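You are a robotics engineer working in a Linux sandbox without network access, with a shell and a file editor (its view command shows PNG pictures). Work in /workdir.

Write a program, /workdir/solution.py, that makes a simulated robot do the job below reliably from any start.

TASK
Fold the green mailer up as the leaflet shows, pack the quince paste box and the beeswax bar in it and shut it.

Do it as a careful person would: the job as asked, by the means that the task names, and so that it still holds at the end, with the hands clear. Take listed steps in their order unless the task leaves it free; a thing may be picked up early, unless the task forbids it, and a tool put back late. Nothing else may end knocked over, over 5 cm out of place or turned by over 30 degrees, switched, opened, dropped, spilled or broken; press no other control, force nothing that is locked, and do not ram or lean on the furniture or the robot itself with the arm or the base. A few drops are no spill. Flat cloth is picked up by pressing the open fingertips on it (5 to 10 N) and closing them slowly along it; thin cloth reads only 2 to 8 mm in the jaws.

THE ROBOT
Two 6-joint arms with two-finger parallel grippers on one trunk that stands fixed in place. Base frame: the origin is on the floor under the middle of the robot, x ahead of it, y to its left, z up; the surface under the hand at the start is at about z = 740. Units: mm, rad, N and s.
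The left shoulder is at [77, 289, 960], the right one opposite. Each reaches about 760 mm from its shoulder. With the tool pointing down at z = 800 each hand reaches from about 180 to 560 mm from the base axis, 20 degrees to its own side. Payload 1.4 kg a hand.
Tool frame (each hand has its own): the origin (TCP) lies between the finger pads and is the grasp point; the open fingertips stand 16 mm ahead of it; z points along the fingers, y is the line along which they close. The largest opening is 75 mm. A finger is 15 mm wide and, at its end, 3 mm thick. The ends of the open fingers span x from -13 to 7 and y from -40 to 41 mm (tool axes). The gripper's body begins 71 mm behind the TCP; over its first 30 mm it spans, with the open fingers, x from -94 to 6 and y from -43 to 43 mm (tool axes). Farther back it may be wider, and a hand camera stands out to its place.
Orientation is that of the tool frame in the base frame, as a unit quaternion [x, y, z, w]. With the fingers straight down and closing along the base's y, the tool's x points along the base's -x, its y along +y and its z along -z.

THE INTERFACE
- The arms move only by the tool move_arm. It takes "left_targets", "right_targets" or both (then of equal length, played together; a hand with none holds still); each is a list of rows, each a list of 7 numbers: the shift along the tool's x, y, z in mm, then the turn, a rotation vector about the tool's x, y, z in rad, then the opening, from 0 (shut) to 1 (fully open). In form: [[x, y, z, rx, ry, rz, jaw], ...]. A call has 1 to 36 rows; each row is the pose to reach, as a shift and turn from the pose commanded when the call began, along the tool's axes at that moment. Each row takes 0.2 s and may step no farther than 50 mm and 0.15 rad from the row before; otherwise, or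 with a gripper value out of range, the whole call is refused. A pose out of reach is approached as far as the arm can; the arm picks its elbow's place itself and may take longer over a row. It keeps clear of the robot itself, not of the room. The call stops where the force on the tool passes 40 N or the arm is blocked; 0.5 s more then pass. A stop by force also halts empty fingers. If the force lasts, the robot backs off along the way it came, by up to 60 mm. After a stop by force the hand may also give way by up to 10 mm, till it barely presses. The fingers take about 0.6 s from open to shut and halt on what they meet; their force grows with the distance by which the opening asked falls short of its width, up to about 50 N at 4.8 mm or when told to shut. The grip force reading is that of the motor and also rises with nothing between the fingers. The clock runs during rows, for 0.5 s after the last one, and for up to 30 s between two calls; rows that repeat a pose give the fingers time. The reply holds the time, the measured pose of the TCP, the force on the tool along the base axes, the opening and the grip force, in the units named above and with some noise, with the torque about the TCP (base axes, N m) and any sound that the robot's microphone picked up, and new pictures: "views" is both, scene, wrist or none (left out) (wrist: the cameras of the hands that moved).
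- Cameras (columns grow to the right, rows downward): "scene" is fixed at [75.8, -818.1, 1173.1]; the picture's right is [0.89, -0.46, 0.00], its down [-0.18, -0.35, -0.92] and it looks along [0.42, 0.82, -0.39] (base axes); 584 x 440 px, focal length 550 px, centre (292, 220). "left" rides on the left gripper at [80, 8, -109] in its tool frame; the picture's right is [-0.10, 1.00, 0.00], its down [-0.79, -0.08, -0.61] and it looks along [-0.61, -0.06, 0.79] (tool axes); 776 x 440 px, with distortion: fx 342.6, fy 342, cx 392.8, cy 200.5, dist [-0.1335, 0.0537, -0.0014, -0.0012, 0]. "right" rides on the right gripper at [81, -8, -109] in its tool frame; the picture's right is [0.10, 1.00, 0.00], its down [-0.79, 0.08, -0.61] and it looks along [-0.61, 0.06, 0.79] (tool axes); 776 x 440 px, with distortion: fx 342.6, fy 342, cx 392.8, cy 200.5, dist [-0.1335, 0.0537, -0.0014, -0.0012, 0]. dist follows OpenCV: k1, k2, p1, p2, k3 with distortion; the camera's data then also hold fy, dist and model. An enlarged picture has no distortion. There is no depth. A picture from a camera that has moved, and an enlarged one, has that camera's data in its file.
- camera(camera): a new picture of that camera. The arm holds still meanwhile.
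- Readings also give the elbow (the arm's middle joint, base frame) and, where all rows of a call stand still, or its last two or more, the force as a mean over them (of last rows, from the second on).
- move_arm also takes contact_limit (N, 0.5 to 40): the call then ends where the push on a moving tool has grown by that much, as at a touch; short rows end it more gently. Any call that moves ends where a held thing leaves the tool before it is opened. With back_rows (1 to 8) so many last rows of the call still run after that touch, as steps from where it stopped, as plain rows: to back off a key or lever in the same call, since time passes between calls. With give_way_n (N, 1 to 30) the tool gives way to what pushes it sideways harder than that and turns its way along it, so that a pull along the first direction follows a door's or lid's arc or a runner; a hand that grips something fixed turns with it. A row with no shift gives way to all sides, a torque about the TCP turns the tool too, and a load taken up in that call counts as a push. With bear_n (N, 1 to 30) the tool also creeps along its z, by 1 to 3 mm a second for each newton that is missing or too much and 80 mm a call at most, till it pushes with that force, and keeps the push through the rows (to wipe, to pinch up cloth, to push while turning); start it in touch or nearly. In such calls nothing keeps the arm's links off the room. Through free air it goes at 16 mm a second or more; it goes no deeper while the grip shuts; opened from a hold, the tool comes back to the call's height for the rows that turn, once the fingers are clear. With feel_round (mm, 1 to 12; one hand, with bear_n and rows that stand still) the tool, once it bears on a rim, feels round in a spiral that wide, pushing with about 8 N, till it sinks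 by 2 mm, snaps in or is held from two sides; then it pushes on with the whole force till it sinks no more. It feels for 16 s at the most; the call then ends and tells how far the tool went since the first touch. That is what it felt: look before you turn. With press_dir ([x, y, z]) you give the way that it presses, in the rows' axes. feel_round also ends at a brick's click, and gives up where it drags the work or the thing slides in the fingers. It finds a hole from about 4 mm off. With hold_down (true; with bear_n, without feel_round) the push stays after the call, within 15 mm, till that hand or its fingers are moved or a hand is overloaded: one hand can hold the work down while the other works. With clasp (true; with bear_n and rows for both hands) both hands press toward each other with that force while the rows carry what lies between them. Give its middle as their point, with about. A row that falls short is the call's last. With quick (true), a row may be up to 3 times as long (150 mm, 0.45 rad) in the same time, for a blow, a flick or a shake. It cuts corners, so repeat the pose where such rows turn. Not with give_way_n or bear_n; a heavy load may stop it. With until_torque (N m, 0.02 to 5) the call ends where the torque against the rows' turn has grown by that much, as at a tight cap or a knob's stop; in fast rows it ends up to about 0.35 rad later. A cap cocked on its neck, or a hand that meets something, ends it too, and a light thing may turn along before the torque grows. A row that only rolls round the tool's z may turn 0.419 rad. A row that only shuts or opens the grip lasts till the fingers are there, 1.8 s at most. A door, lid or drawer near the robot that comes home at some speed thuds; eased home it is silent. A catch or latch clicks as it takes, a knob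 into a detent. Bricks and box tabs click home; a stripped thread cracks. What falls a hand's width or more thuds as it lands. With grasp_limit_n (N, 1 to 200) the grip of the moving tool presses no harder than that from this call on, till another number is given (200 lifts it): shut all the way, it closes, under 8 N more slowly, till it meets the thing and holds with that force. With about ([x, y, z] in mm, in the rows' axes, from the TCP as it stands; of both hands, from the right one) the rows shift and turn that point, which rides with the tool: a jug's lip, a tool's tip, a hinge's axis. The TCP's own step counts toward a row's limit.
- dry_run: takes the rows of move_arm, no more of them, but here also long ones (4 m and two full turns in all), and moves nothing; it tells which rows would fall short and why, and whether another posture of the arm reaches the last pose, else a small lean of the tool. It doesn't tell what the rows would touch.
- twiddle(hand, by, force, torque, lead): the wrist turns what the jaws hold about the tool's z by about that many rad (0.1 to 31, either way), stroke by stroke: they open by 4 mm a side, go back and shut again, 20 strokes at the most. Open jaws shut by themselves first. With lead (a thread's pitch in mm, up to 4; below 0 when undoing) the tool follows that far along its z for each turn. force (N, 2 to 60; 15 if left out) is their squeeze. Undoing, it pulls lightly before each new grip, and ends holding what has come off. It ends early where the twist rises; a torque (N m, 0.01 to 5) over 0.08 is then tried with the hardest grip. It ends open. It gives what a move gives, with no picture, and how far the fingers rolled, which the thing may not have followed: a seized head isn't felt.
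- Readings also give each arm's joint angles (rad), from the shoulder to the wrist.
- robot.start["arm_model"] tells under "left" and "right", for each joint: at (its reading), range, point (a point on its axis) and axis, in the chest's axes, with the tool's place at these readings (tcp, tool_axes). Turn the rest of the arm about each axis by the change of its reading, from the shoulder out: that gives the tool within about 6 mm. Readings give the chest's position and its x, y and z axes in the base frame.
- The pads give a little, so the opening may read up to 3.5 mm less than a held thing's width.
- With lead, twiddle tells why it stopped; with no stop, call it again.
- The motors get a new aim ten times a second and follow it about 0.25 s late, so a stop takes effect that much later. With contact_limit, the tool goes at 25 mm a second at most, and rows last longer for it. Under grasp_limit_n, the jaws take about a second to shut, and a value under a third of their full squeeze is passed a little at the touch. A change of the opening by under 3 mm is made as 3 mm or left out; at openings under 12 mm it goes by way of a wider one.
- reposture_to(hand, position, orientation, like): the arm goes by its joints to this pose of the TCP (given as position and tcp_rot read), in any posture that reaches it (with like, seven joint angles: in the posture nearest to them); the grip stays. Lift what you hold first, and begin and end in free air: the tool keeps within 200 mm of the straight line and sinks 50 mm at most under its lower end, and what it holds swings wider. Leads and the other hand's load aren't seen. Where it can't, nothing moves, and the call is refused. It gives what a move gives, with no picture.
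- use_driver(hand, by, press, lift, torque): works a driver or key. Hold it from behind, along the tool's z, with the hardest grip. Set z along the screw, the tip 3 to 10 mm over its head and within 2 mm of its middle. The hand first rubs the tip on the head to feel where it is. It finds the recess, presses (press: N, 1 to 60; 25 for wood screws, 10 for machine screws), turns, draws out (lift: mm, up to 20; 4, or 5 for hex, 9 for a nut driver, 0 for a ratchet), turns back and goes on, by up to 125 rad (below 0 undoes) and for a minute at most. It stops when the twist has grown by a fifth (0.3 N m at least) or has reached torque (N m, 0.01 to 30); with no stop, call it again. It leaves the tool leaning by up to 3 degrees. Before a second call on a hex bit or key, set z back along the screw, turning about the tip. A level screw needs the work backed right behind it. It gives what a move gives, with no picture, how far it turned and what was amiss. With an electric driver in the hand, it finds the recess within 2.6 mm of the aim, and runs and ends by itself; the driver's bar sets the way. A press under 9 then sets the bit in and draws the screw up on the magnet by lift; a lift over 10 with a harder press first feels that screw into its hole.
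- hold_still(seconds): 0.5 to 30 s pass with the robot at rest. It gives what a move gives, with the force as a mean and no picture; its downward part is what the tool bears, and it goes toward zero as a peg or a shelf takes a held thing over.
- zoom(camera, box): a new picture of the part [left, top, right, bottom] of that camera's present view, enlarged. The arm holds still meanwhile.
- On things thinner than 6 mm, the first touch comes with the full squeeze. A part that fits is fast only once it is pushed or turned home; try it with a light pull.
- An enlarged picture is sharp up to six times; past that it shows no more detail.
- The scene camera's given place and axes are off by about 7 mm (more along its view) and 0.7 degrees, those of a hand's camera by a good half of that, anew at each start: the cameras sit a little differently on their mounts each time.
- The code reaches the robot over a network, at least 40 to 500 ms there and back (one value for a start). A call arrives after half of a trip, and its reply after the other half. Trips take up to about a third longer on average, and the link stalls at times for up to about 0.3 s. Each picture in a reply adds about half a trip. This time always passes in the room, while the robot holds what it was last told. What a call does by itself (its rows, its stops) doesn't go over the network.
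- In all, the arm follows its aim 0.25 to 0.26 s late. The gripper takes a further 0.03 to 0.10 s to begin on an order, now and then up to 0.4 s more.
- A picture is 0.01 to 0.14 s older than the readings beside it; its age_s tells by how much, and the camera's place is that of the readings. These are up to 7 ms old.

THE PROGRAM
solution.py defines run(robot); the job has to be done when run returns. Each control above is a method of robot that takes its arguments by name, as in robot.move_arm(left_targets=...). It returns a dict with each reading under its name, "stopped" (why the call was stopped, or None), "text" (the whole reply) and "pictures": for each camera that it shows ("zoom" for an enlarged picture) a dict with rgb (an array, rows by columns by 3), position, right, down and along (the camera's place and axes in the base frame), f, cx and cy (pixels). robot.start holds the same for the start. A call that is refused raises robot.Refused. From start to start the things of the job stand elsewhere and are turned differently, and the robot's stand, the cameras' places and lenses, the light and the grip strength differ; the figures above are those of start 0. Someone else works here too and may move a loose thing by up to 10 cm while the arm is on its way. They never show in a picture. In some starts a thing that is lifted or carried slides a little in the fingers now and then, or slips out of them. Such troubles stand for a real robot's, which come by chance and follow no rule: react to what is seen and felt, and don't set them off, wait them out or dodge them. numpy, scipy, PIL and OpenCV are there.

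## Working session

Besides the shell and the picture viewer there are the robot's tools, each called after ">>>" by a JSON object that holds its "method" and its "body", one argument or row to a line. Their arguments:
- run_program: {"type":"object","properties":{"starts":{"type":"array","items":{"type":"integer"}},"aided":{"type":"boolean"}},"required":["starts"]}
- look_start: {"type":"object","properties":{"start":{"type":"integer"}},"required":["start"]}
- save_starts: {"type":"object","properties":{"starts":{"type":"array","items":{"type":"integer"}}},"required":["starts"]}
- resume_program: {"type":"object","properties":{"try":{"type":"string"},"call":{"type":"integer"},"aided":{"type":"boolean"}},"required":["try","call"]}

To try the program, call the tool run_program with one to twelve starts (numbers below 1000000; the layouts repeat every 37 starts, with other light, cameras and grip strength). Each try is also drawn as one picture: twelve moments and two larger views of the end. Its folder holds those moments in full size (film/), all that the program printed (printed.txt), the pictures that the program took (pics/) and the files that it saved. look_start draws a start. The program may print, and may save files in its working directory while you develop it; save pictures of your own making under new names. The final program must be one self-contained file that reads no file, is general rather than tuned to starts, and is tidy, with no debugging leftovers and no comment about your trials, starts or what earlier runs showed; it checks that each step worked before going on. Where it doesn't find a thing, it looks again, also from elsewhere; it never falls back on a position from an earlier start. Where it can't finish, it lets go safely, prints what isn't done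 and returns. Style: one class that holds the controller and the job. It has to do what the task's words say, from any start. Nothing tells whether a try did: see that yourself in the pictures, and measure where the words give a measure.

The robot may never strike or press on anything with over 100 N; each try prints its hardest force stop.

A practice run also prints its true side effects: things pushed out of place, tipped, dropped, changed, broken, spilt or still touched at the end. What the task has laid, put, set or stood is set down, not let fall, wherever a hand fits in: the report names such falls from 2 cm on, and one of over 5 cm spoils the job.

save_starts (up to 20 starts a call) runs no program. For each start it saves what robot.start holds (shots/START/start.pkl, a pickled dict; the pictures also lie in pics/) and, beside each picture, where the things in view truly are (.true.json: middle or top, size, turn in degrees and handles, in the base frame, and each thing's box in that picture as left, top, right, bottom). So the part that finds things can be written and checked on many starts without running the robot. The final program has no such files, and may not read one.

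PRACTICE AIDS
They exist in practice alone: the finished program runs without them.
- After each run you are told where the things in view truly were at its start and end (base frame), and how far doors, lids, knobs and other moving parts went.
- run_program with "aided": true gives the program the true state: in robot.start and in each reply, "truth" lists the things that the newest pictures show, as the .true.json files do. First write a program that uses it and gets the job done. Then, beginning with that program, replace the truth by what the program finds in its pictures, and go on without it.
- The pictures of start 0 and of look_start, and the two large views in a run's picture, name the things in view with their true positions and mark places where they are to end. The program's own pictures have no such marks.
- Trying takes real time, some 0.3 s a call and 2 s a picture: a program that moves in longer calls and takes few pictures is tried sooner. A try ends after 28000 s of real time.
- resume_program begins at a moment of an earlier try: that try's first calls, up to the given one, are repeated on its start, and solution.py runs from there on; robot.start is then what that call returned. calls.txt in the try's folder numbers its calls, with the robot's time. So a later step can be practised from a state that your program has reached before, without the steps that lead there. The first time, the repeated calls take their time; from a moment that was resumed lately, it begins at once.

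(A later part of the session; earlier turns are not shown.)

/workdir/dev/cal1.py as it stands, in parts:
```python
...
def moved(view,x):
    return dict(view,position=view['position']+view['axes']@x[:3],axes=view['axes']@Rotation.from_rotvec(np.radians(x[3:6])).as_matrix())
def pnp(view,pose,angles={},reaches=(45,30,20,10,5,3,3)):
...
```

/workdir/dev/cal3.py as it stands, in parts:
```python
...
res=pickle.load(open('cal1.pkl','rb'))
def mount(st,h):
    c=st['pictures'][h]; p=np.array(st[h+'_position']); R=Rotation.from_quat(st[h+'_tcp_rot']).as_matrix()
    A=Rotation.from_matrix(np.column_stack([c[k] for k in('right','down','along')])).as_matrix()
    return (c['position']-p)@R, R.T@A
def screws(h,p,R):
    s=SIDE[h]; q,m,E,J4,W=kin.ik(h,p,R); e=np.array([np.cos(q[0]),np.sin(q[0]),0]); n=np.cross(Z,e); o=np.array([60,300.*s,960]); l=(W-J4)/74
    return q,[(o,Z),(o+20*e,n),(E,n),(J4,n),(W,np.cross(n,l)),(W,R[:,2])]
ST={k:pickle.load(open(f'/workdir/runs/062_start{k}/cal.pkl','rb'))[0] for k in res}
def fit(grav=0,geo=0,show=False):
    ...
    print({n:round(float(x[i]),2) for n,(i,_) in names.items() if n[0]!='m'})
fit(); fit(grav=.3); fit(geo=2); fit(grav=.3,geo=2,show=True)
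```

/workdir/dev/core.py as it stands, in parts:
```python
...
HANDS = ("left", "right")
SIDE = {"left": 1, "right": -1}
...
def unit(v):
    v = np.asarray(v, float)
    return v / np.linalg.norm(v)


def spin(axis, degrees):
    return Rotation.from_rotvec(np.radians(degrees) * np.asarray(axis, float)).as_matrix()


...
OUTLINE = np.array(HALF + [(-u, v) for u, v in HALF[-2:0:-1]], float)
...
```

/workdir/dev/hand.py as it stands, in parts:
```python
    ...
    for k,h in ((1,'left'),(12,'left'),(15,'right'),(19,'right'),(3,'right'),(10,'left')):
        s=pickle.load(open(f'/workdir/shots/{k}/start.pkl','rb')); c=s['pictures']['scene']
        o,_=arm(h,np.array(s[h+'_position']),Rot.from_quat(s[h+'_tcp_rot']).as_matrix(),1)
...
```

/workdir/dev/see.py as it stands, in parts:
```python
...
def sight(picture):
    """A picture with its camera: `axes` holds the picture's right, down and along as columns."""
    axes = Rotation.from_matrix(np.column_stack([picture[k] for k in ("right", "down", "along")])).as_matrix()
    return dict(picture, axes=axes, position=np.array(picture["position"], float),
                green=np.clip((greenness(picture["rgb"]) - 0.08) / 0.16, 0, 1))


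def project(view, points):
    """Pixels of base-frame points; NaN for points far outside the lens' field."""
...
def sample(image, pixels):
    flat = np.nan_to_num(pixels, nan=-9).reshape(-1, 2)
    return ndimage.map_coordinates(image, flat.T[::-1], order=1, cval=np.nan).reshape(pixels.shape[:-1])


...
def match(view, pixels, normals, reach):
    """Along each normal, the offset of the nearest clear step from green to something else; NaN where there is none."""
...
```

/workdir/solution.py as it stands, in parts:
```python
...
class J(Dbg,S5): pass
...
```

View /workdir/pics/m.png

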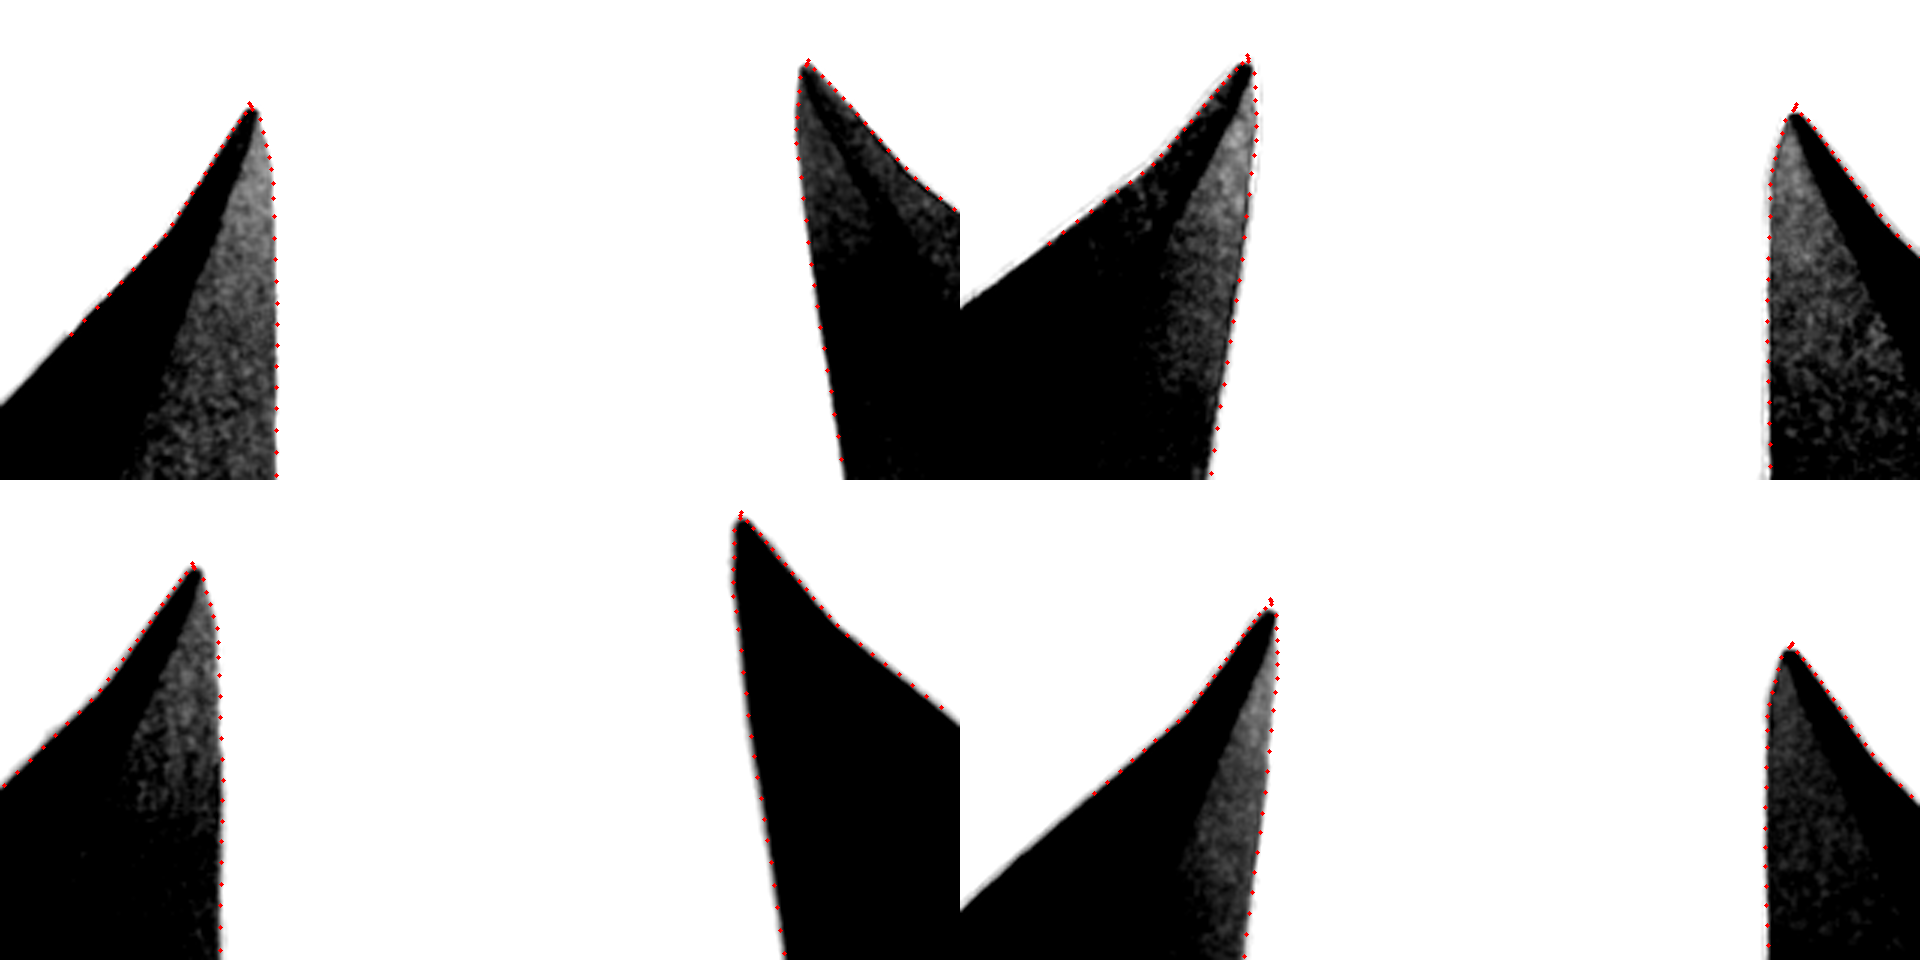

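```bash
cd /workdir/dev; cat > cal6.py <<'E'
import pickle,sys
from see import *
from cal1 import moved
from cal3 import mount
from scipy.sparse import lil_matrix
np.set_printoptions(precision=1,suppress=True,linewidth=190)
V=[]; M={h:[] for h in HANDS}
for k in (0,37,74,111):
    st,out=pickle.load(open(f'/workdir/runs/062_start{k}/cal.pkl','rb'))
    for h,i in (('left',9),('right',21)):
        S=[sight(r['pictures'][h]) for r in out if r.get('hand')==h]
        V.append(dict(sight(out[i]['pictures'][h]),hand=h,green=np.max([s['green'] for s in S],0)))
for k in range(1,20):
    st=pickle.load(open(f'/workdir/shots/{k}/start.pkl','rb'))
    for h in HANDS: V.append(dict(sight(st['pictures'][h]),hand=h)); M[h].append(mount(st,h))
NOM={h:(np.mean([m[0] for m in M[h]],0),Rotation.from_matrix([m[1] for m in M[h]]).mean().as_matrix()) for h in HANDS}
for h in HANDS: print(h,NOM[h][0].round(2).tolist(),Rotation.from_matrix(NOM[h][1]).as_rotvec().round(4).tolist(),np.std([m[0] for m in M[h]],0))
print({(v['f'],v['cx'],v['cy']) for v in V})
for v in V: v['position'],v['axes']=NOM[v['hand']]; v['lin']=[cv2.GaussianBlur(v['rgb'][...,c].astype('f'),(0,0),1) for c in range(3)]
def gmatch(v,px,n,reach):
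    st=np.arange(-reach-1,reach+1.1,.5); pr=np.stack([sample(c,px[:,None]+n[:,None]*st[:,None]) for c in v['lin']],-1)
    d=np.nan_to_num(np.linalg.norm(pr[:,4:]-pr[:,:-4],axis=-1)); st=st[2:-2]; b=(np.minimum(d,40)+.01*d-8*abs(st)/reach).argmax(1); top=d[np.arange(len(b)),b]
    w=np.maximum(d-.6*top[:,None],1e-9)*(abs(st-st[b][:,None])<2.6)
    return np.where(top>14,(w*st).sum(1)/w.sum(1),np.nan)
ZO=np.array([15.,-8,-30.]); ZI=np.array([13,1,-29,-44.])
sh0=np.r_[2.5,6,12,-7,-18,-42,-60,6.5,5.5]
def model(sh):
    P=[];Tn=[]
    for s in (1,-1):
        line=np.array([(7,s*(37.5+t),z) for t,z in zip(sh[:3],ZO)][::-1]+[(sh[7],s*39.2,16),(sh[8],s*37.5,16)]+[(x,s*37.5,z) for x,z in zip(sh[3:7],ZI)])
        for a,b,n in zip(line,line[1:],[10,12,1,1,5,6,12,5]):
            for i in range(n): P.append(a+(b-a)*(i+.5)/n); Tn.append((b-a)*s)
    return np.array(P),np.array(Tn)
def edges(w,P,Tn):
    px=project(w,P); t=project(w,P+Tn*.01)-px; return px,t[:,::-1]*(1,-1)/np.linalg.norm(t,axis=1)[:,None]
N=len(V); x=np.zeros((N,6)); sh=sh0.astype(float); P,Tn=model(sh)
for i,v in enumerate(V):
    best=[]
    for a in range(-12,13):
        for b in range(-12,13):
            px,n=edges(moved(v,np.r_[a,b,0,0,0,0]),P,Tn); d=sum(sample(c,px-2.5*n)-sample(c,px+2.5*n) for c in v['lin'][:2]); best.append((np.clip(d,0,50).sum(),a,b))
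    x[i,:2]=max(best)[1:]
SD=np.array([3.5,3.5,3.5,.4,.4,.4])
for reach in (8,6,4,3,3,2,2):
    P,Tn=model(sh); C=[]
    for v,xx in zip(V,x):
        w=moved(v,xx); px,n=edges(w,P,Tn); off=gmatch(w,px,n,reach); sc=max(reach/4,.6); C.append((px+n*off[:,None],n/sc/np.sqrt(1+np.nan_to_num(off/sc/2)**2)[:,None]))
    def f(z):
        P,_=model(z[N*6:]); r=[np.nan_to_num(((project(moved(v,xx),P)-tg)*n).sum(1)) for v,xx,(tg,n) in zip(V,z[:N*6].reshape(N,6),C)]
        return np.r_[np.concatenate(r),(z[:N*6].reshape(N,6)/SD).ravel(),(z[N*6:]-sh0)/4]
    S=lil_matrix((N*len(P)+N*6+len(sh),N*6+len(sh)))
    for i in range(N): S[i*len(P):(i+1)*len(P),i*6:i*6+6]=1
    S[:N*len(P),N*6:]=1
    for j in range(N*6+len(sh)): S[N*len(P)+j,j]=1
    s=least_squares(f,np.r_[x.ravel(),sh],jac_sparsity=S,x_scale='jac',tr_options=dict(atol=1e-10,btol=1e-10),max_nfev=15); x=s.x[:N*6].reshape(N,6); sh=s.x[N*6:]
    print(reach,np.median(np.abs(s.fun[:N*len(P)]))*sc,sum(np.isfinite(c[0][:,0]).sum() for c in C),N*len(P))
print(x[:8],x[::2].mean(0),x[1::2].mean(0),x.std(0),sh,sep='\n')
pickle.dump((V[:8],x[:8],sh),open('cal6.pkl','wb'))
T=[]
for v,xx in list(zip(V,x))[::3]:
    px=project(moved(v,xx),model(sh)[0]); z=1.5; x0,y0=np.array([230,140]) if v['position'][1]>0 else (210,120)
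    im=cv2.resize(np.ascontiguousarray(v['rgb'][y0:y0+160,x0:x0+320,::-1]),None,fx=z,fy=z,interpolation=cv2.INTER_CUBIC)
    for p in (px-(x0,y0)+.5)*z-.5: cv2.circle(im,tuple(p.round().astype(int)),0,(0,255,255),-1)
    T.append(im)
cv2.imwrite('/workdir/pics/m.png',np.vstack([np.hstack(T[i:i+4]) for i in (0,4,8,12)]))
E
sed -i 's/^fit(); fit/if __name__=="__main__": fit(); fit/' cal3.py; time python3 cal6.py
```

```text
left [80.5, 7.66, -109.48] [-0.4967, -0.5472, 1.6018] [0.9 0.8 0.3]
right [80.12, -7.99, -109.04] [-0.5332, -0.4842, 1.4157] [0.5 0.3 0.3]
{(342.6, 392.8, 200.5)}
8 0.27694723780050434 4511 4784
6 0.23191193206609134 4589 4784
4 0.18807257760757562 4511 4784
3 0.15105318028380874 4496 4784
3 0.1189546747227945 4383 4784
2 0.10564687467741053 4375 4784
2 0.10380197930779109 4361 4784
[[-5.5 -5.1  6.2  0.1  0.1  0.1]
 [-1.7  2.5  4.6 -0.1  0.1 -0.6]
 [ 3.4 -2.   4.7  0.1 -0.1  0.8]
 [-3.5 -4.1 -3.5  0.4  0.2 -0.1]
 [ 4.8 -3.2  3.9 -0.  -0.3  0.3]
 [-3.2 -2.7  0.6  0.4  0.5 -0.1]
 [-1.5 -5.2  1.8  0.6 -0.5  0.4]
 [ 2.4 -5.5  7.9 -0.1  0.6 -0.4]]
[ 0.5 -2.1  3.9  0.1 -0.2  0.2]
[ 0.5 -1.4  2.8  0.2  0.3 -0.3]
[3.3 2.6 4.  0.2 0.3 0.3]
[  2.5   6.5  15.5 -12.4 -21.6 -40.7 -51.8  22.7  -9.3]
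real	0m27.586s
user	0m26.676s
sys	0m0.904s
```

View /workdir/pics/m.png

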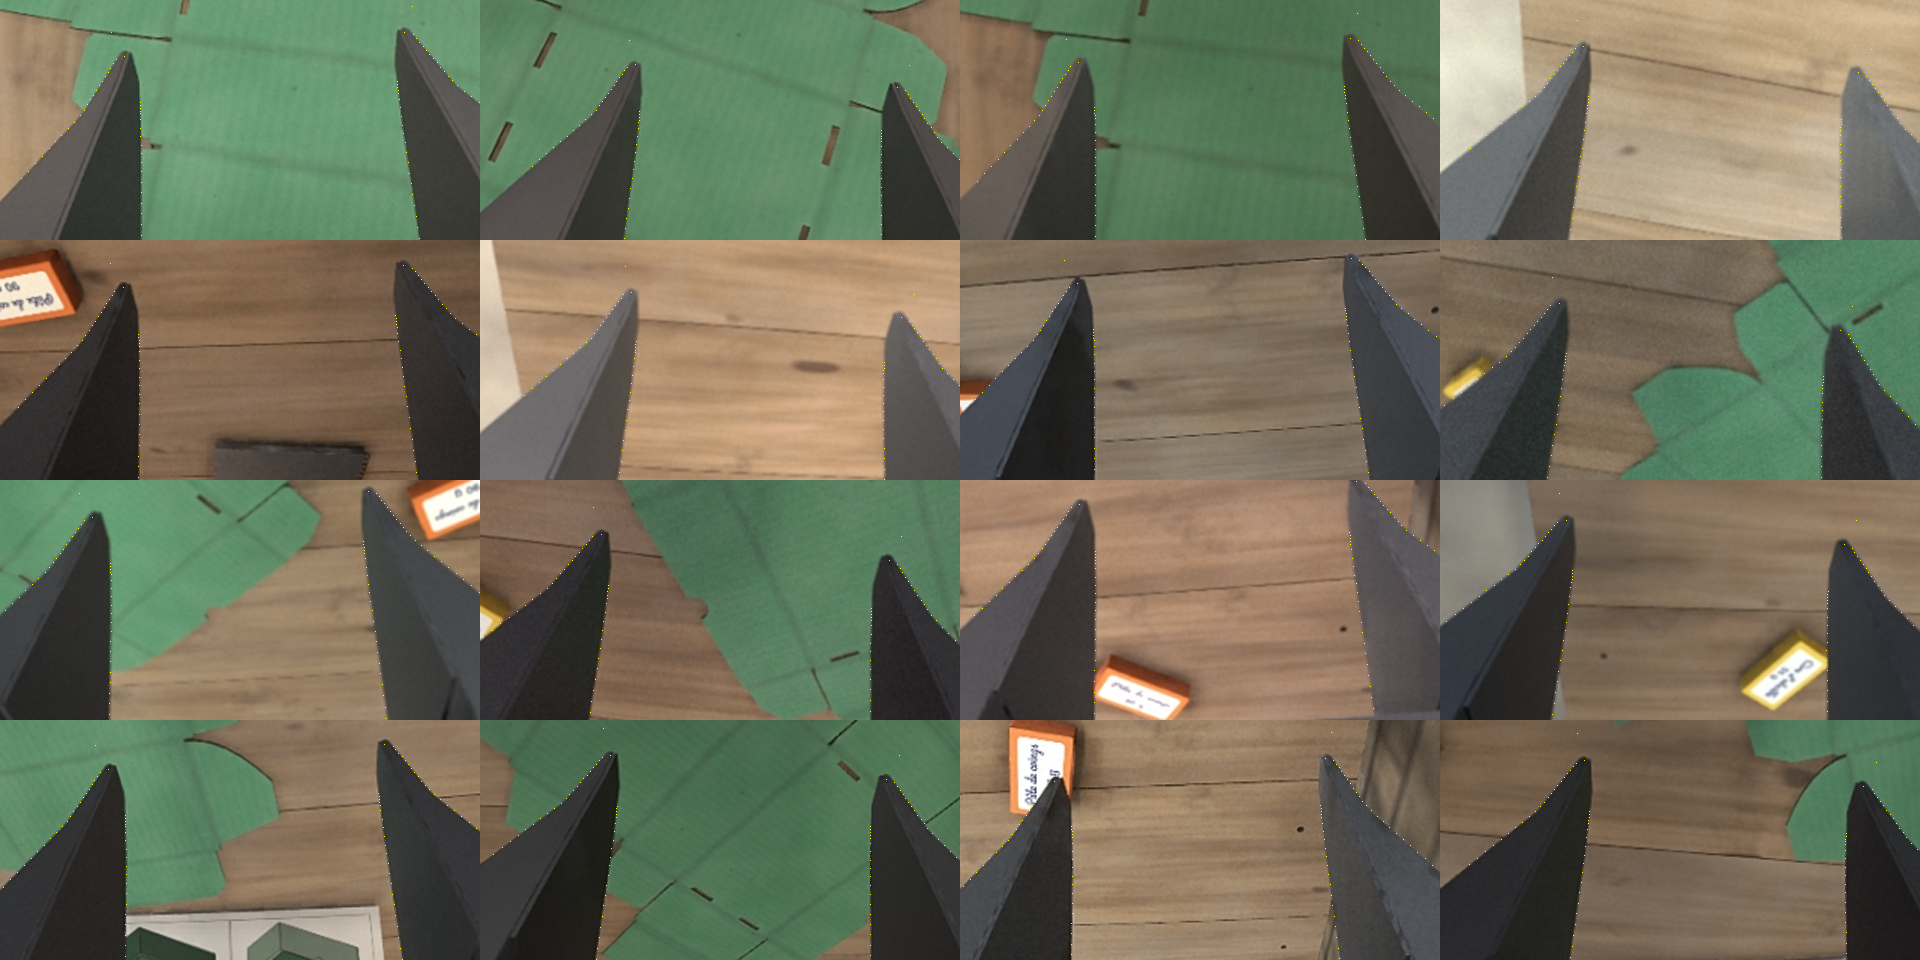

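```bash
cd /workdir/dev; python3 - <<'E'
s=open('cal6.py').read()
s=s.replace("sh0=np.r_[2.5,6,12,-7,-18,-42,-60,6.5,5.5]","sh0=np.r_[2.5,6.5,15,-12,-21,-41,-52,0,-3]")
s=s.replace("[(sh[7],s*39.2,16),(sh[8],s*37.5,16)]","[(5.5,s*37.5,16)]").replace("for x,z in zip(sh[3:7],ZI)])","for x,z in zip(sh[3:7],ZI)])+(sh[7],0,sh[8])").replace("[10,12,1,1,5,6,12,5]","[10,12,0,5,6,12,5]")
s+='''
if 1:
    X8=x[:8]; C=None
    for reach in (4,3,3):
        P,Tn=model(sh); C=[]
        for v,xx in zip(V,X8):
            w=moved(v,xx); px,n=edges(w,P,Tn); C.append((px+n*match(w,px,n,reach)[:,None],n))
        off=np.array([((tg-project(moved(v,xx),P))*n).sum(1) for v,xx,(tg,n) in zip(V,X8,C)])
    print('green edge bias px',np.nanmedian(off,1),np.nanstd(off,1))
pickle.dump((V,x,sh,NOM),open('cal6.pkl','wb'))
'''
open('cal6.py','w').write(s)
E
python3 cal6.py | tail -16
cat > cal7.py <<'E'
import pickle,json
from see import *
from cal1 import moved,pnp,draw
np.set_printoptions(precision=1,suppress=True,linewidth=190)
V,x,sh,NOM=pickle.load(open('cal6.pkl','rb')); i=8; T=[]
for k in range(1,20):
    st=pickle.load(open(f'/workdir/shots/{k}/start.pkl','rb')); t=[t for t in json.load(open(f'/workdir/shots/{k}/pics/000_scene.true.json'))['things'] if t['name']=='green mailer']
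    for h in HANDS:
        m=x[i]; i+=1
        if not t: continue
        v=moved(sight(st['pictures'][h]),m); pose=(*t[0]['centre'][:2],t[0]['yaw'])
        try: y,C,e,P,n,tg=pnp(v,pose)
        except Exception as ex: continue
        if len(e)<70: continue
        p=np.array(st[h+'_position'])+Rotation.from_quat(st[h+'_tcp_rot']).as_matrix()[:,2]*16; tl=(p-v['position'])@v['axes']; w=moved(v,y)
        print(k,h,'n',len(e),'med %.2f'%np.median(abs(e)),'tip err',w['position']+w['axes']@tl-p,'rot',v['axes']@y[3:],'sd',np.sqrt(np.diag(C))[:3])
E
python3 cal7.py
```

```text
3 0.1921134636258317 4425 4600
2 0.18670786784067891 4418 4600
2 0.1855541193583592 4420 4600
[[-5.2 -3.3  2.9 -0.1 -0.   0.2]
 [-1.3  4.4  1.1 -0.3 -0.  -0.4]
 [ 3.1 -0.2  1.2 -0.1 -0.   0.6]
 [-3.9 -2.6 -6.9  0.1  0.3 -0. ]
 [ 4.7 -1.5  0.5 -0.3 -0.2  0.1]
 [-3.3 -1.1 -2.8  0.2  0.6 -0. ]
 [-1.9 -3.  -1.6  0.6 -0.3  0.3]
 [ 2.5 -3.7  4.7 -0.3  0.5 -0.3]]
[ 0.5 -0.3  0.5 -0.1 -0.2  0.1]
[ 0.5  0.4 -0.6 -0.   0.3 -0.2]
[3.2 2.7 4.  0.2 0.3 0.3]
[  2.9   6.7  14.9  -6.3 -16.5 -35.8 -46.5  -1.2   1.2]
green edge bias px [1.9 1.4 1.5 1.4 1.5 1.7 0.9 0.4] [0.4 0.6 0.6 0.6 0.6 0.5 0.7 0.6]
1 left n 170 med 0.28 tip err [-2.3 -1.1  2.3] rot [-0.1  2.8  2.8] sd [0.7 0.8 0.5]
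2 left n 170 med 0.28 tip err [ 5.1 14.9  0.4] rot [ 5.1  1.4 -0.1] sd [0.7 0.8 0.4]
2 right n 184 med 0.23 tip err [-0.3 -4.5  1.7] rot [-2.4  0.2  0.9] sd [0.7 0.7 0.3]
3 left n 95 med 0.29 tip err [ 1.8 -3.6 -1.9] rot [-1.8 -3.   1.3] sd [1.3 1.4 1.8]
3 right n 176 med 0.31 tip err [-0.2  0.5  3. ] rot [-1.5 -3.5  4.5] sd [0.8 0.7 0.2]
4 left n 134 med 0.30 tip err [-2.   0.7  0.7] rot [-1.3 -1.9  2.2] sd [1.2 1.2 1.4]
4 right n 165 med 0.27 tip err [-1.3  4.3  2.5] rot [2.2 0.8 0.7] sd [0.8 0.9 0.9]
5 left n 153 med 0.28 tip err [-4.4 -3.1  4.2] rot [0.2 1.8 2.9] sd [1.2 1.1 1.2]
5 right n 133 med 0.24 tip err [1.5 2.5 0.8] rot [ 0.5 -0.1  5.5] sd [0.9 1.  1.4]
6 left n 147 med 0.22 tip err [ 1.6 -3.4  1.2] rot [1.  1.4 1.4] sd [0.7 0.8 0.6]
6 right n 136 med 0.20 tip err [-6.6 -0.1 -0.2] rot [-0.8 -2.2  0. ] sd [1.2 1.2 1.2]
7 left n 235 med 0.25 tip err [-0.9  1.7  0.5] rot [ 0.1 -0.  -0.1] sd [0.6 0.7 0.2]
7 right n 226 med 0.25 tip err [ -0.3 -11.6   1.4] rot [-2.   4.1  3. ] sd [0.4 0.5 0.2]
8 left n 227 med 0.29 tip err [-0.1  6.2  0.9] rot [ 2.1 -0.7 -1.7] sd [1.1 0.7 0.4]
8 right n 150 med 0.21 tip err [-3.5 -5.8  1. ] rot [-1.6 -4.   2. ] sd [0.9 0.8 0.9]
9 left n 210 med 0.26 tip err [-0.1 -7.7  1.9] rot [ 0.5 -3.4  2.2] sd [0.6 0.6 0.3]
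9 right n 224 med 0.29 tip err [ 1.9 -5.1 -0.3] rot [-2.  -0.3  0.1] sd [0.6 0.5 0.2]
10 left n 182 med 0.27 tip err [1.5 4.9 0.5] rot [ 1.9  0.8 -0.4] sd [0.5 0.5 0.3]
10 right n 168 med 0.23 tip err [-2. -3.  2.] rot [-0.9  1.3  1.9] sd [0.5 0.6 0.3]
11 left n 200 med 0.28 tip err [-2.4 -2.5  1.5] rot [-0.5  0.6 -0.1] sd [0.9 0.7 0.3]
11 right n 158 med 0.24 tip err [ 1.2 -2.4 -0.1] rot [-1.6 -0.4 -2.7] sd [0.8 0.7 0.6]
12 left n 160 med 0.24 tip err [ 2.2 -3.9  4.3] rot [-1.8  0.6 -1.7] sd [0.8 0.8 0.8]
12 right n 119 med 0.25 tip err [-4.2 -6.5  3.1] rot [-1.2 -1.9  2.1] sd [1.6 1.4 1.5]
13 left n 217 med 0.23 tip err [-1.2  0.3  2.5] rot [1.4 1.6 1. ] sd [0.4 0.6 0.2]
13 right n 146 med 0.17 tip err [ 2.6 11.4 -1.8] rot [ 1.8  2.  -2.7] sd [1.5 1.3 2.3]
14 left n 148 med 0.23 tip err [-2.2 -4.7  1.2] rot [-0.4  1.8  4.1] sd [0.8 0.8 0.8]
14 right n 203 med 0.30 tip err [-0.4 -2.6  0.5] rot [-0.6  0.2 -0.8] sd [0.9 0.6 0.4]
15 left n 164 med 0.26 tip err [-0.6 -5.8 -0.1] rot [-0.2 -2.7  0.5] sd [0.8 0.7 0.5]
15 right n 179 med 0.32 tip err [-2.6 -7.7  3.9] rot [-1.8 -3.   0.1] sd [0.6 0.8 0.7]
16 left n 203 med 0.29 tip err [-3.  -4.8  1.9] rot [ 0.4 -2.7 -0. ] sd [0.4 0.5 0.3]
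16 right n 251 med 0.29 tip err [-2.9  1.4  2.3] rot [ 1.7  0.5 -3.1] sd [0.6 0.5 0.2]
17 left n 191 med 0.29 tip err [-1.4  0.3  3.3] rot [0.9 1.6 3.2] sd [0.5 0.6 0.3]
17 right n 156 med 0.29 tip err [2.3 4.4 0.4] rot [ 2.6 -0.2  0.5] sd [1.  1.2 1.7]
18 left n 146 med 0.22 tip err [-3.3  6.1  3. ] rot [ 1.2 -2.5  4.4] sd [1.2 1.1 0.9]
18 right n 141 med 0.20 tip err [ 2.7  3.8 -4.5] rot [1.2 0.9 0.7] sd [1.4 1.1 1.2]
19 left n 170 med 0.27 tip err [-0.8 -7.4  0.2] rot [ 1.4 -4.3  3.7] sd [1.  1.  0.5]
19 right n 141 med 0.20 tip err [-1.   4.1  0.9] rot [ 1.  -1.   1.4] sd [0.8 0.6 0.6]
```

```bash
cd /workdir/dev
cat > cal8.py <<'E'
import pickle,sys,itertools
from see import *
from cal3 import screws,res,ST,mount
np.set_printoptions(precision=1,suppress=True,linewidth=190)
V,MX,sh,NOM=pickle.load(open('cal6.pkl','rb'))
MT={(k,h):MX[2*i+j] for i,k in enumerate((0,37,74,111)) for j,h in enumerate(HANDS)}
def build(opt,ks):
    names={}; rows=[]
    def col(n,sd): return names.setdefault(n,(len(names),sd))[0]
    for k in ks:
        for n,d in enumerate(res[k][1:]):
            h=d['hand']
            mp,mR=NOM[h]; v=d['view']; R=v['axes']@mR.T; p=v['position']-R@mp; q,S=screws(h,p,R); J={}
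            tip=p+16*R[:,2]; b=d['x']-MT[k,h]
            rot=lambda o,a: np.r_[np.cross(a,v['position']-o)@v['axes']*np.pi/180,a@v['axes']]
            tr=lambda a: np.r_[a@v['axes'],0,0,0]
            W=S[4][0]; masses=[((S[1][0]+S[2][0])/2,1.2,1),((S[2][0]+S[3][0])/2,1.0,2),(S[3][0],.4,3),(W,.4,4),(W+R[:,2]*70,.7,5)]
            for i,(o,a) in enumerate(S):
                J[col(f'dq{i+1}{h[0]}',[1,1.5,2,2.5,2.5,2.5][i])]=rot(o,a)
                tau=sum(np.cross((c-o)/1000,-Z*9.81*m)@a for c,m,l in masses if l>=i)
                if 'g' in opt and 0<i<5: J[col(f'g{i+1}',.3 if i<3 else 1)]=rot(o,a)*tau
                if 'G' in opt: b=b-rot(o,a)*tau*[0,.08,.15,.8,.8,0][i]
                if 's' in opt: J[col(f's{i+1}{h[0]}',.5)]=rot(o,a)*(q[i]-[-.4*SIDE[h]*1,.6,1.5,.8,0,0][i])
            if 'b' in opt:
                for nm,a in (('bx',X),('by',Y),('bz',Z)): J[col(nm+h[0],3)]=tr(a)
            if 'r' in opt:
                for nm,a in (('rx',X),('ry',Y)): J[col(nm+h[0],.6)]=rot(S[0][0],a)
            if 'l' in opt:
                for nm,a in (('l2',unit(S[2][0]-S[1][0])),('l3',unit(S[3][0]-S[2][0])),('l4',unit(W-S[3][0])),('side',S[1][1])): J[col(nm+h[0],1.5)]=tr(a)
            if 't' in opt:
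                for i in range(3): J[col(f't{i}{h[0]}',3)]=tr(R[:,i])
            if 'T' in opt:
                for i in range(3): J[col(f'T{i}',3)]=tr(R[:,i])
            if 'w' in opt:
                for i in range(2): J[col(f'w{i}{h[0]}',1.5)]=rot(tip,R[:,i])
            for i in range(6): J[col(f'm{i}{h}{k}',.5 if i<3 else .2)]=np.eye(6)[i]
            J[col('x',.3)]=-tr(X); J[col('y',.3)]=-tr(Y); J[col('z',.3)]=-tr(Z); J[col('yaw',.3)]=-rot(np.array([433,-103,740.]),Z)
            L=np.linalg.cholesky(np.linalg.inv(d['C']+np.diag([.7,.7,.7,.15,.15,.15])**2)).T
            rows.append((J,L,b,(tip-v['position'])@v['axes'],v['axes'],n%12))
    out=[]
    for J,*rest in rows:
        M=np.zeros((6,len(names)))
        for c,val in J.items(): M[:,c]=val
        out.append((M,*rest))
    return names,out
def solve(names,rows,use):
    A=np.vstack([L@M for M,L,b,t,ax,n in rows if n in use]+[np.diag([1/sd for _,sd in names.values()])]); b=np.concatenate([L@b for M,L,b,t,ax,n in rows if n in use]+[np.zeros(len(names))])
    x=np.linalg.lstsq(A,b,rcond=None)[0]
    te=lambda r,t,ax: ax@(r[:3]+np.cross(np.radians(r[3:]),t))
    return x,((A@x-b)**2).sum(),np.array([te(b-M@x,t,ax) for M,L,b,t,ax,n in rows]),np.array([te(b,t,ax) for M,L,b,t,ax,n in rows]),np.array([(b-M@x)[3:] for M,L,b,t,ax,n in rows])
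if __name__=='__main__':
  for opt in ('','g','gT','gb','gbr','gt','gtw','gbrl','gs','gbrtw','gbrltws','Gbr','Gbrtw','brtw','brtws'):
    names,rows=build(opt,res); x,chi,E,E0,Rr=solve(names,rows,range(12))
    n1,r1=build(opt,[0]); E5=solve(n1,r1,(0,2,4,7,10))[2]
    print(opt.ljust(8),'chi',round(chi),'rms',np.sqrt((E**2).mean(0)),'rot',np.sqrt((Rr**2).mean()).round(2),'5 pics rms',np.sqrt((E5**2).mean(0)),'max',abs(E5).max(0), {n:round(float(x[i]),1+(n[0]=='g')) for n,(i,_) in names.items() if n[0]!='m'} if opt in('gbr','gtw','gT','gbrtw') else '')
  print(E0[:24].T)
E
python3 cal8.py
```

```text
         chi 1147 rms [1.1 1.2 1.1] rot 0.24 5 pics rms [1.2 1.6 1.4] max [3.7 3.6 3.8] 
g        chi 824 rms [1.  1.1 0.9] rot 0.18 5 pics rms [1.  1.5 1.3] max [2.6 2.9 3.6] 
gT       chi 808 rms [1.  1.1 0.9] rot 0.18 5 pics rms [1.  1.5 1.3] max [2.6 2.7 3.2] {'dq1l': -0.8, 'dq2l': -1.0, 'g2': 0.05, 'dq3l': -0.2, 'g3': 0.2, 'dq4l': -1.8, 'g4': 0.81, 'dq5l': -1.0, 'g5': -0.78, 'dq6l': 1.4, 'T0': 0.4, 'T1': -0.1, 'T2': -1.0, 'x': -0.2, 'y': -2.6, 'z': 0.1, 'yaw': -1.1, 'dq1r': -0.5, 'dq2r': 0.5, 'dq3r': -2.4, 'dq4r': 2.1, 'dq5r': 0.6, 'dq6r': -0.3}
gb       chi 537 rms [0.7 0.9 0.7] rot 0.18 5 pics rms [0.5 1.1 0.9] max [1.  2.4 1.7] 
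gbr      chi 418 rms [0.6 0.8 0.7] rot 0.14 5 pics rms [0.6 1.  0.9] max [1.  2.  2.2] {'dq1l': -0.1, 'dq2l': 0.2, 'g2': 0.05, 'dq3l': -0.3, 'g3': 0.09, 'dq4l': -1.5, 'g4': 0.79, 'dq5l': -0.6, 'g5': 0.77, 'dq6l': 1.5, 'bxl': -6.5, 'byl': -0.3, 'bzl': -0.2, 'rxl': -0.3, 'ryl': -0.9, 'x': 0.0, 'y': -0.0, 'z': 0.0, 'yaw': -0.6, 'dq1r': -0.1, 'dq2r': 0.8, 'dq3r': -0.4, 'dq4r': 1.7, 'dq5r': 0.1, 'dq6r': -0.5, 'bxr': 6.1, 'byr': 1.3, 'bzr': -0.7, 'rxr': 0.1, 'ryr': -1.2}
gt       chi 782 rms [1.1 1.1 0.9] rot 0.18 5 pics rms [2.5 1.5 2.2] max [8.  5.4 6.1] 
gtw      chi 779 rms [1.  1.1 0.9] rot 0.18 5 pics rms [2.3 1.7 2.4] max [6.9 6.3 6.5] {'dq1l': -0.8, 'dq2l': -0.9, 'g2': 0.06, 'dq3l': -0.2, 'g3': 0.19, 'dq4l': -1.8, 'g4': 0.81, 'dq5l': -1.0, 'g5': -0.78, 'dq6l': 1.5, 't0l': 0.1, 't1l': -0.3, 't2l': -2.4, 'w0l': -0.0, 'w1l': -0.1, 'x': -0.1, 'y': -2.5, 'z': 0.1, 'yaw': -1.1, 'dq1r': -0.6, 'dq2r': 0.5, 'dq3r': -2.4, 'dq4r': 2.2, 'dq5r': 0.6, 'dq6r': -0.4, 't0r': 0.6, 't1r': 0.2, 't2r': 0.3, 'w0r': 0.1, 'w1r': 0.1}
gbrl     chi 382 rms [0.6 0.7 0.6] rot 0.14 5 pics rms [0.6 1.  0.8] max [1.2 1.9 2.1] 
gs       chi 640 rms [0.8 0.9 0.7] rot 0.19 5 pics rms [0.7 1.1 1. ] max [2.2 2.5 2.4] 
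gbrtw    chi 371 rms [0.7 0.8 0.6] rot 0.14 5 pics rms [1.3 1.7 1.5] max [4.  6.6 4.1] {'dq1l': -0.2, 'dq2l': -0.2, 'g2': 0.07, 'dq3l': -0.3, 'g3': 0.12, 'dq4l': -1.5, 'g4': 0.75, 'dq5l': -0.7, 'g5': 0.67, 'dq6l': 1.5, 'bxl': -5.9, 'byl': -0.9, 'bzl': -2.0, 'rxl': -0.4, 'ryl': -0.9, 't0l': -0.8, 't1l': -0.2, 't2l': -1.8, 'w0l': -0.2, 'w1l': -0.1, 'x': -0.0, 'y': -0.0, 'z': 0.0, 'yaw': -0.6, 'dq1r': -0.1, 'dq2r': 0.4, 'dq3r': -0.4, 'dq4r': 1.7, 'dq5r': 0.1, 'dq6r': -0.5, 'bxr': 7.2, 'byr': 2.0, 'bzr': -2.0, 'rxr': 0.1, 'ryr': -1.2, 't0r': 0.5, 't1r': -0.9, 't2r': -1.7, 'w0r': 0.1, 'w1r': -0.0}
gbrltws  chi 323 rms [0.7 0.7 0.5] rot 0.13 5 pics rms [1.3 1.6 1.6] max [3.5 6.  4.7] 
Gbr      chi 434 rms [0.6 0.8 0.7] rot 0.14 5 pics rms [0.5 1.  0.9] max [1.3 2.3 2. ] 
Gbrtw    chi 373 rms [0.7 0.7 0.6] rot 0.14 5 pics rms [1.2 1.6 1.4] max [3.9 5.8 4. ] 
brtw     chi 585 rms [0.8 0.8 0.7] rot 0.19 5 pics rms [1.5 2.  1.7] max [6.  8.3 4.8] 
brtws    chi 443 rms [0.7 0.8 0.7] rot 0.16 5 pics rms [1.4 1.8 1.8] max [5.2 7.  5.3] 
[[-1.6 -0.3 -1.  -2.6 -4.2 -3.9 -1.4 -2.4 -5.8 -5.8 -2.  -1.5  0.5  1.1 -0.2  1.3  1.8  3.9  1.5 -1.7  0.7 -0.2  0.   0.5]
 [-3.9 -3.7 -2.9 -0.4 -1.3  0.1 -5.4 -2.2 -0.7 -1.1 -0.6 -3.7 -4.7 -3.5 -6.1 -1.6  0.7 -1.5 -4.4 -7.1  0.4 -6.3 -1.2 -4.3]
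 [ 0.3 -3.   1.3  0.3  1.2  2.8  0.3  1.4 -0.2  0.1  1.5  0.5  2.2  3.  -0.6  1.  -3.1 -3.2  1.2 -5.7 -0.6 -3.2  2.   1.7]]
```

```bash
cd /workdir/dev; python3 - <<'E'
import json,pickle,numpy as np
from core import *
for k in range(20):
    T={}
    for c in ('scene','left','right'):
        for t in json.load(open(f'/workdir/shots/{k}/pics/000_{c}.true.json'))['things']: T[t['name']]=t
    st=pickle.load(open(f'/workdir/shots/{k}/start.pkl','rb')); m=T['green mailer']; O=OUTLINE@spin(Z,m['yaw'])[:2,:2].T+m['centre'][:2]
    print(k,m['centre'][:2],m['yaw'],'x',O[:,0].min().round(),O[:,0].max().round(),'y',O[:,1].min().round(),O[:,1].max().round(),[(n[:6],t.get('centre',t.get('top'))[:2],t.get('yaw')) for n,t in T.items() if not n.startswith('green')],np.round(st['pictures']['scene']['position']),np.round(st['left_position']))
E
```

```text
0 [433.0, -103.0] -14.0 x 195.0 671.0 y -249.0 201.0 [('quince', [486.0, 309.0], 53.0), ('beeswa', [346.0, -350.0], -18.0)] [  76. -818. 1173.] [321.  96. 953.]
1 [279.0, 91.0] -77.0 x 134.0 583.0 y -147.0 329.0 [('quince', [381.0, 347.0], -132.0), ('beeswa', [475.0, -203.0], 108.0)] [ 116.  825. 1141.] [298. 260. 951.]
2 [373.0, -18.0] -157.0 x 139.0 607.0 y -317.0 141.0 [('quince', [354.0, 252.0], -157.0), ('beeswa', [339.0, -413.0], -126.0)] [ -100. -1116.  1424.] [328.  73. 952.]
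3 [312.0, -161.0] -142.0 x 96.0 555.0 y -438.0 24.0 [('quince', [434.0, 173.0], -82.0), ('beeswa', [228.0, -406.0], 163.0)] [  -74. -1211.  1361.] [310. 366. 951.]
4 [395.0, -9.0] -99.0 x 257.0 698.0 y -247.0 229.0 [('quince', [544.0, 204.0], 60.0), ('beeswa', [527.0, -245.0], 70.0)] [ -402. -1428.  1277.] [334. 516. 952.]
5 [440.0, -136.0] -93.0 x 311.0 740.0 y -370.0 98.0 [('quince', [580.0, 202.0], -148.0), ('beeswa', [573.0, -419.0], 103.0)] [  404. -1008.  1274.] [293. 407. 979.]
6 [305.0, 28.0] -68.0 x 147.0 605.0 y -207.0 263.0 [('quince', [508.0, 252.0], 176.0), ('beeswa', [328.0, -264.0], 132.0)] [ -87. 1150. 1234.] [254. 471. 971.]
7 [444.0, 126.0] -132.0 x 249.0 712.0 y -126.0 334.0 [('quince', [657.0, 319.0], -84.0), ('beeswa', [538.0, -228.0], -136.0)] [ 188. -692. 1245.] [326. 226. 953.]
8 [438.0, 55.0] -114.0 x 278.0 736.0 y -179.0 289.0 [('quince', [488.0, 378.0], 94.0), ('beeswa', [529.0, -341.0], 67.0)] [ 193.  805. 1244.] [ 292.  162. 1003.]
9 [497.0, -8.0] 131.0 x 226.0 690.0 y -257.0 202.0 [('quince', [462.0, 294.0], -64.0), ('beeswa', [449.0, -372.0], 138.0)] [ 106. -768. 1283.] [311. 121. 991.]
10 [445.0, -118.0] 31.0 x 214.0 671.0 y -286.0 172.0 [('quince', [608.0, 191.0], 109.0), ('beeswa', [526.0, -414.0], -122.0)] [ 379. 1070. 1342.] [326.  74. 953.]
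11 [324.0, -78.0] -68.0 x 166.0 624.0 y -313.0 157.0 [('quince', [320.0, 281.0], -91.0), ('beeswa', [283.0, -449.0], 76.0)] [ 318.  812. 1161.] [272.  35. 980.]
12 [436.0, 91.0] -81.0 x 298.0 739.0 y -147.0 329.0 [('quince', [579.0, 464.0], 54.0), ('beeswa', [519.0, -208.0], -176.0)] [ 310. 1328. 1342.] [274. 579. 952.]
13 [444.0, 84.0] -56.0 x 270.0 729.0 y -138.0 321.0 [('quince', [458.0, 395.0], -163.0), ('beeswa', [530.0, -339.0], -37.0)] [  342. -1249.  1116.] [339. 203. 952.]
14 [435.0, -82.0] -52.0 x 250.0 712.0 y -298.0 161.0 [('quince', [517.0, 210.0], 74.0), ('beeswa', [383.0, -374.0], 174.0)] [ -26. -773. 1060.] [288. 424. 991.]
15 [312.0, -63.0] -84.0 x 179.0 614.0 y -299.0 173.0 [('quince', [329.0, 341.0], 90.0), ('beeswa', [508.0, -264.0], 160.0)] [  48. -917. 1082.] [321.  97. 952.]
16 [513.0, -86.0] 139.0 x 264.0 723.0 y -357.0 107.0 [('quince', [369.0, 291.0], 55.0), ('beeswa', [591.0, -377.0], 52.0)] [ 230. -935. 1057.] [316. 109. 953.]
17 [386.0, 92.0] -62.0 x 222.0 680.0 y -138.0 322.0 [('quince', [417.0, 376.0], 7.0), ('beeswa', [510.0, -211.0], -64.0)] [ 125.  829. 1126.] [352. 262. 952.]
18 [422.0, -140.0] -56.0 x 248.0 707.0 y -362.0 97.0 [('quince', [440.0, 288.0], 166.0), ('beeswa', [545.0, -458.0], 174.0)] [   74. -1290.  1157.] [294. 406. 980.]
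19 [299.0, -20.0] -65.0 x 138.0 596.0 y -253.0 213.0 [('quince', [366.0, 311.0], 95.0), ('beeswa', [454.0, -371.0], 31.0)] [ 155. -860. 1044.] [ 305.  136. 1006.]
```

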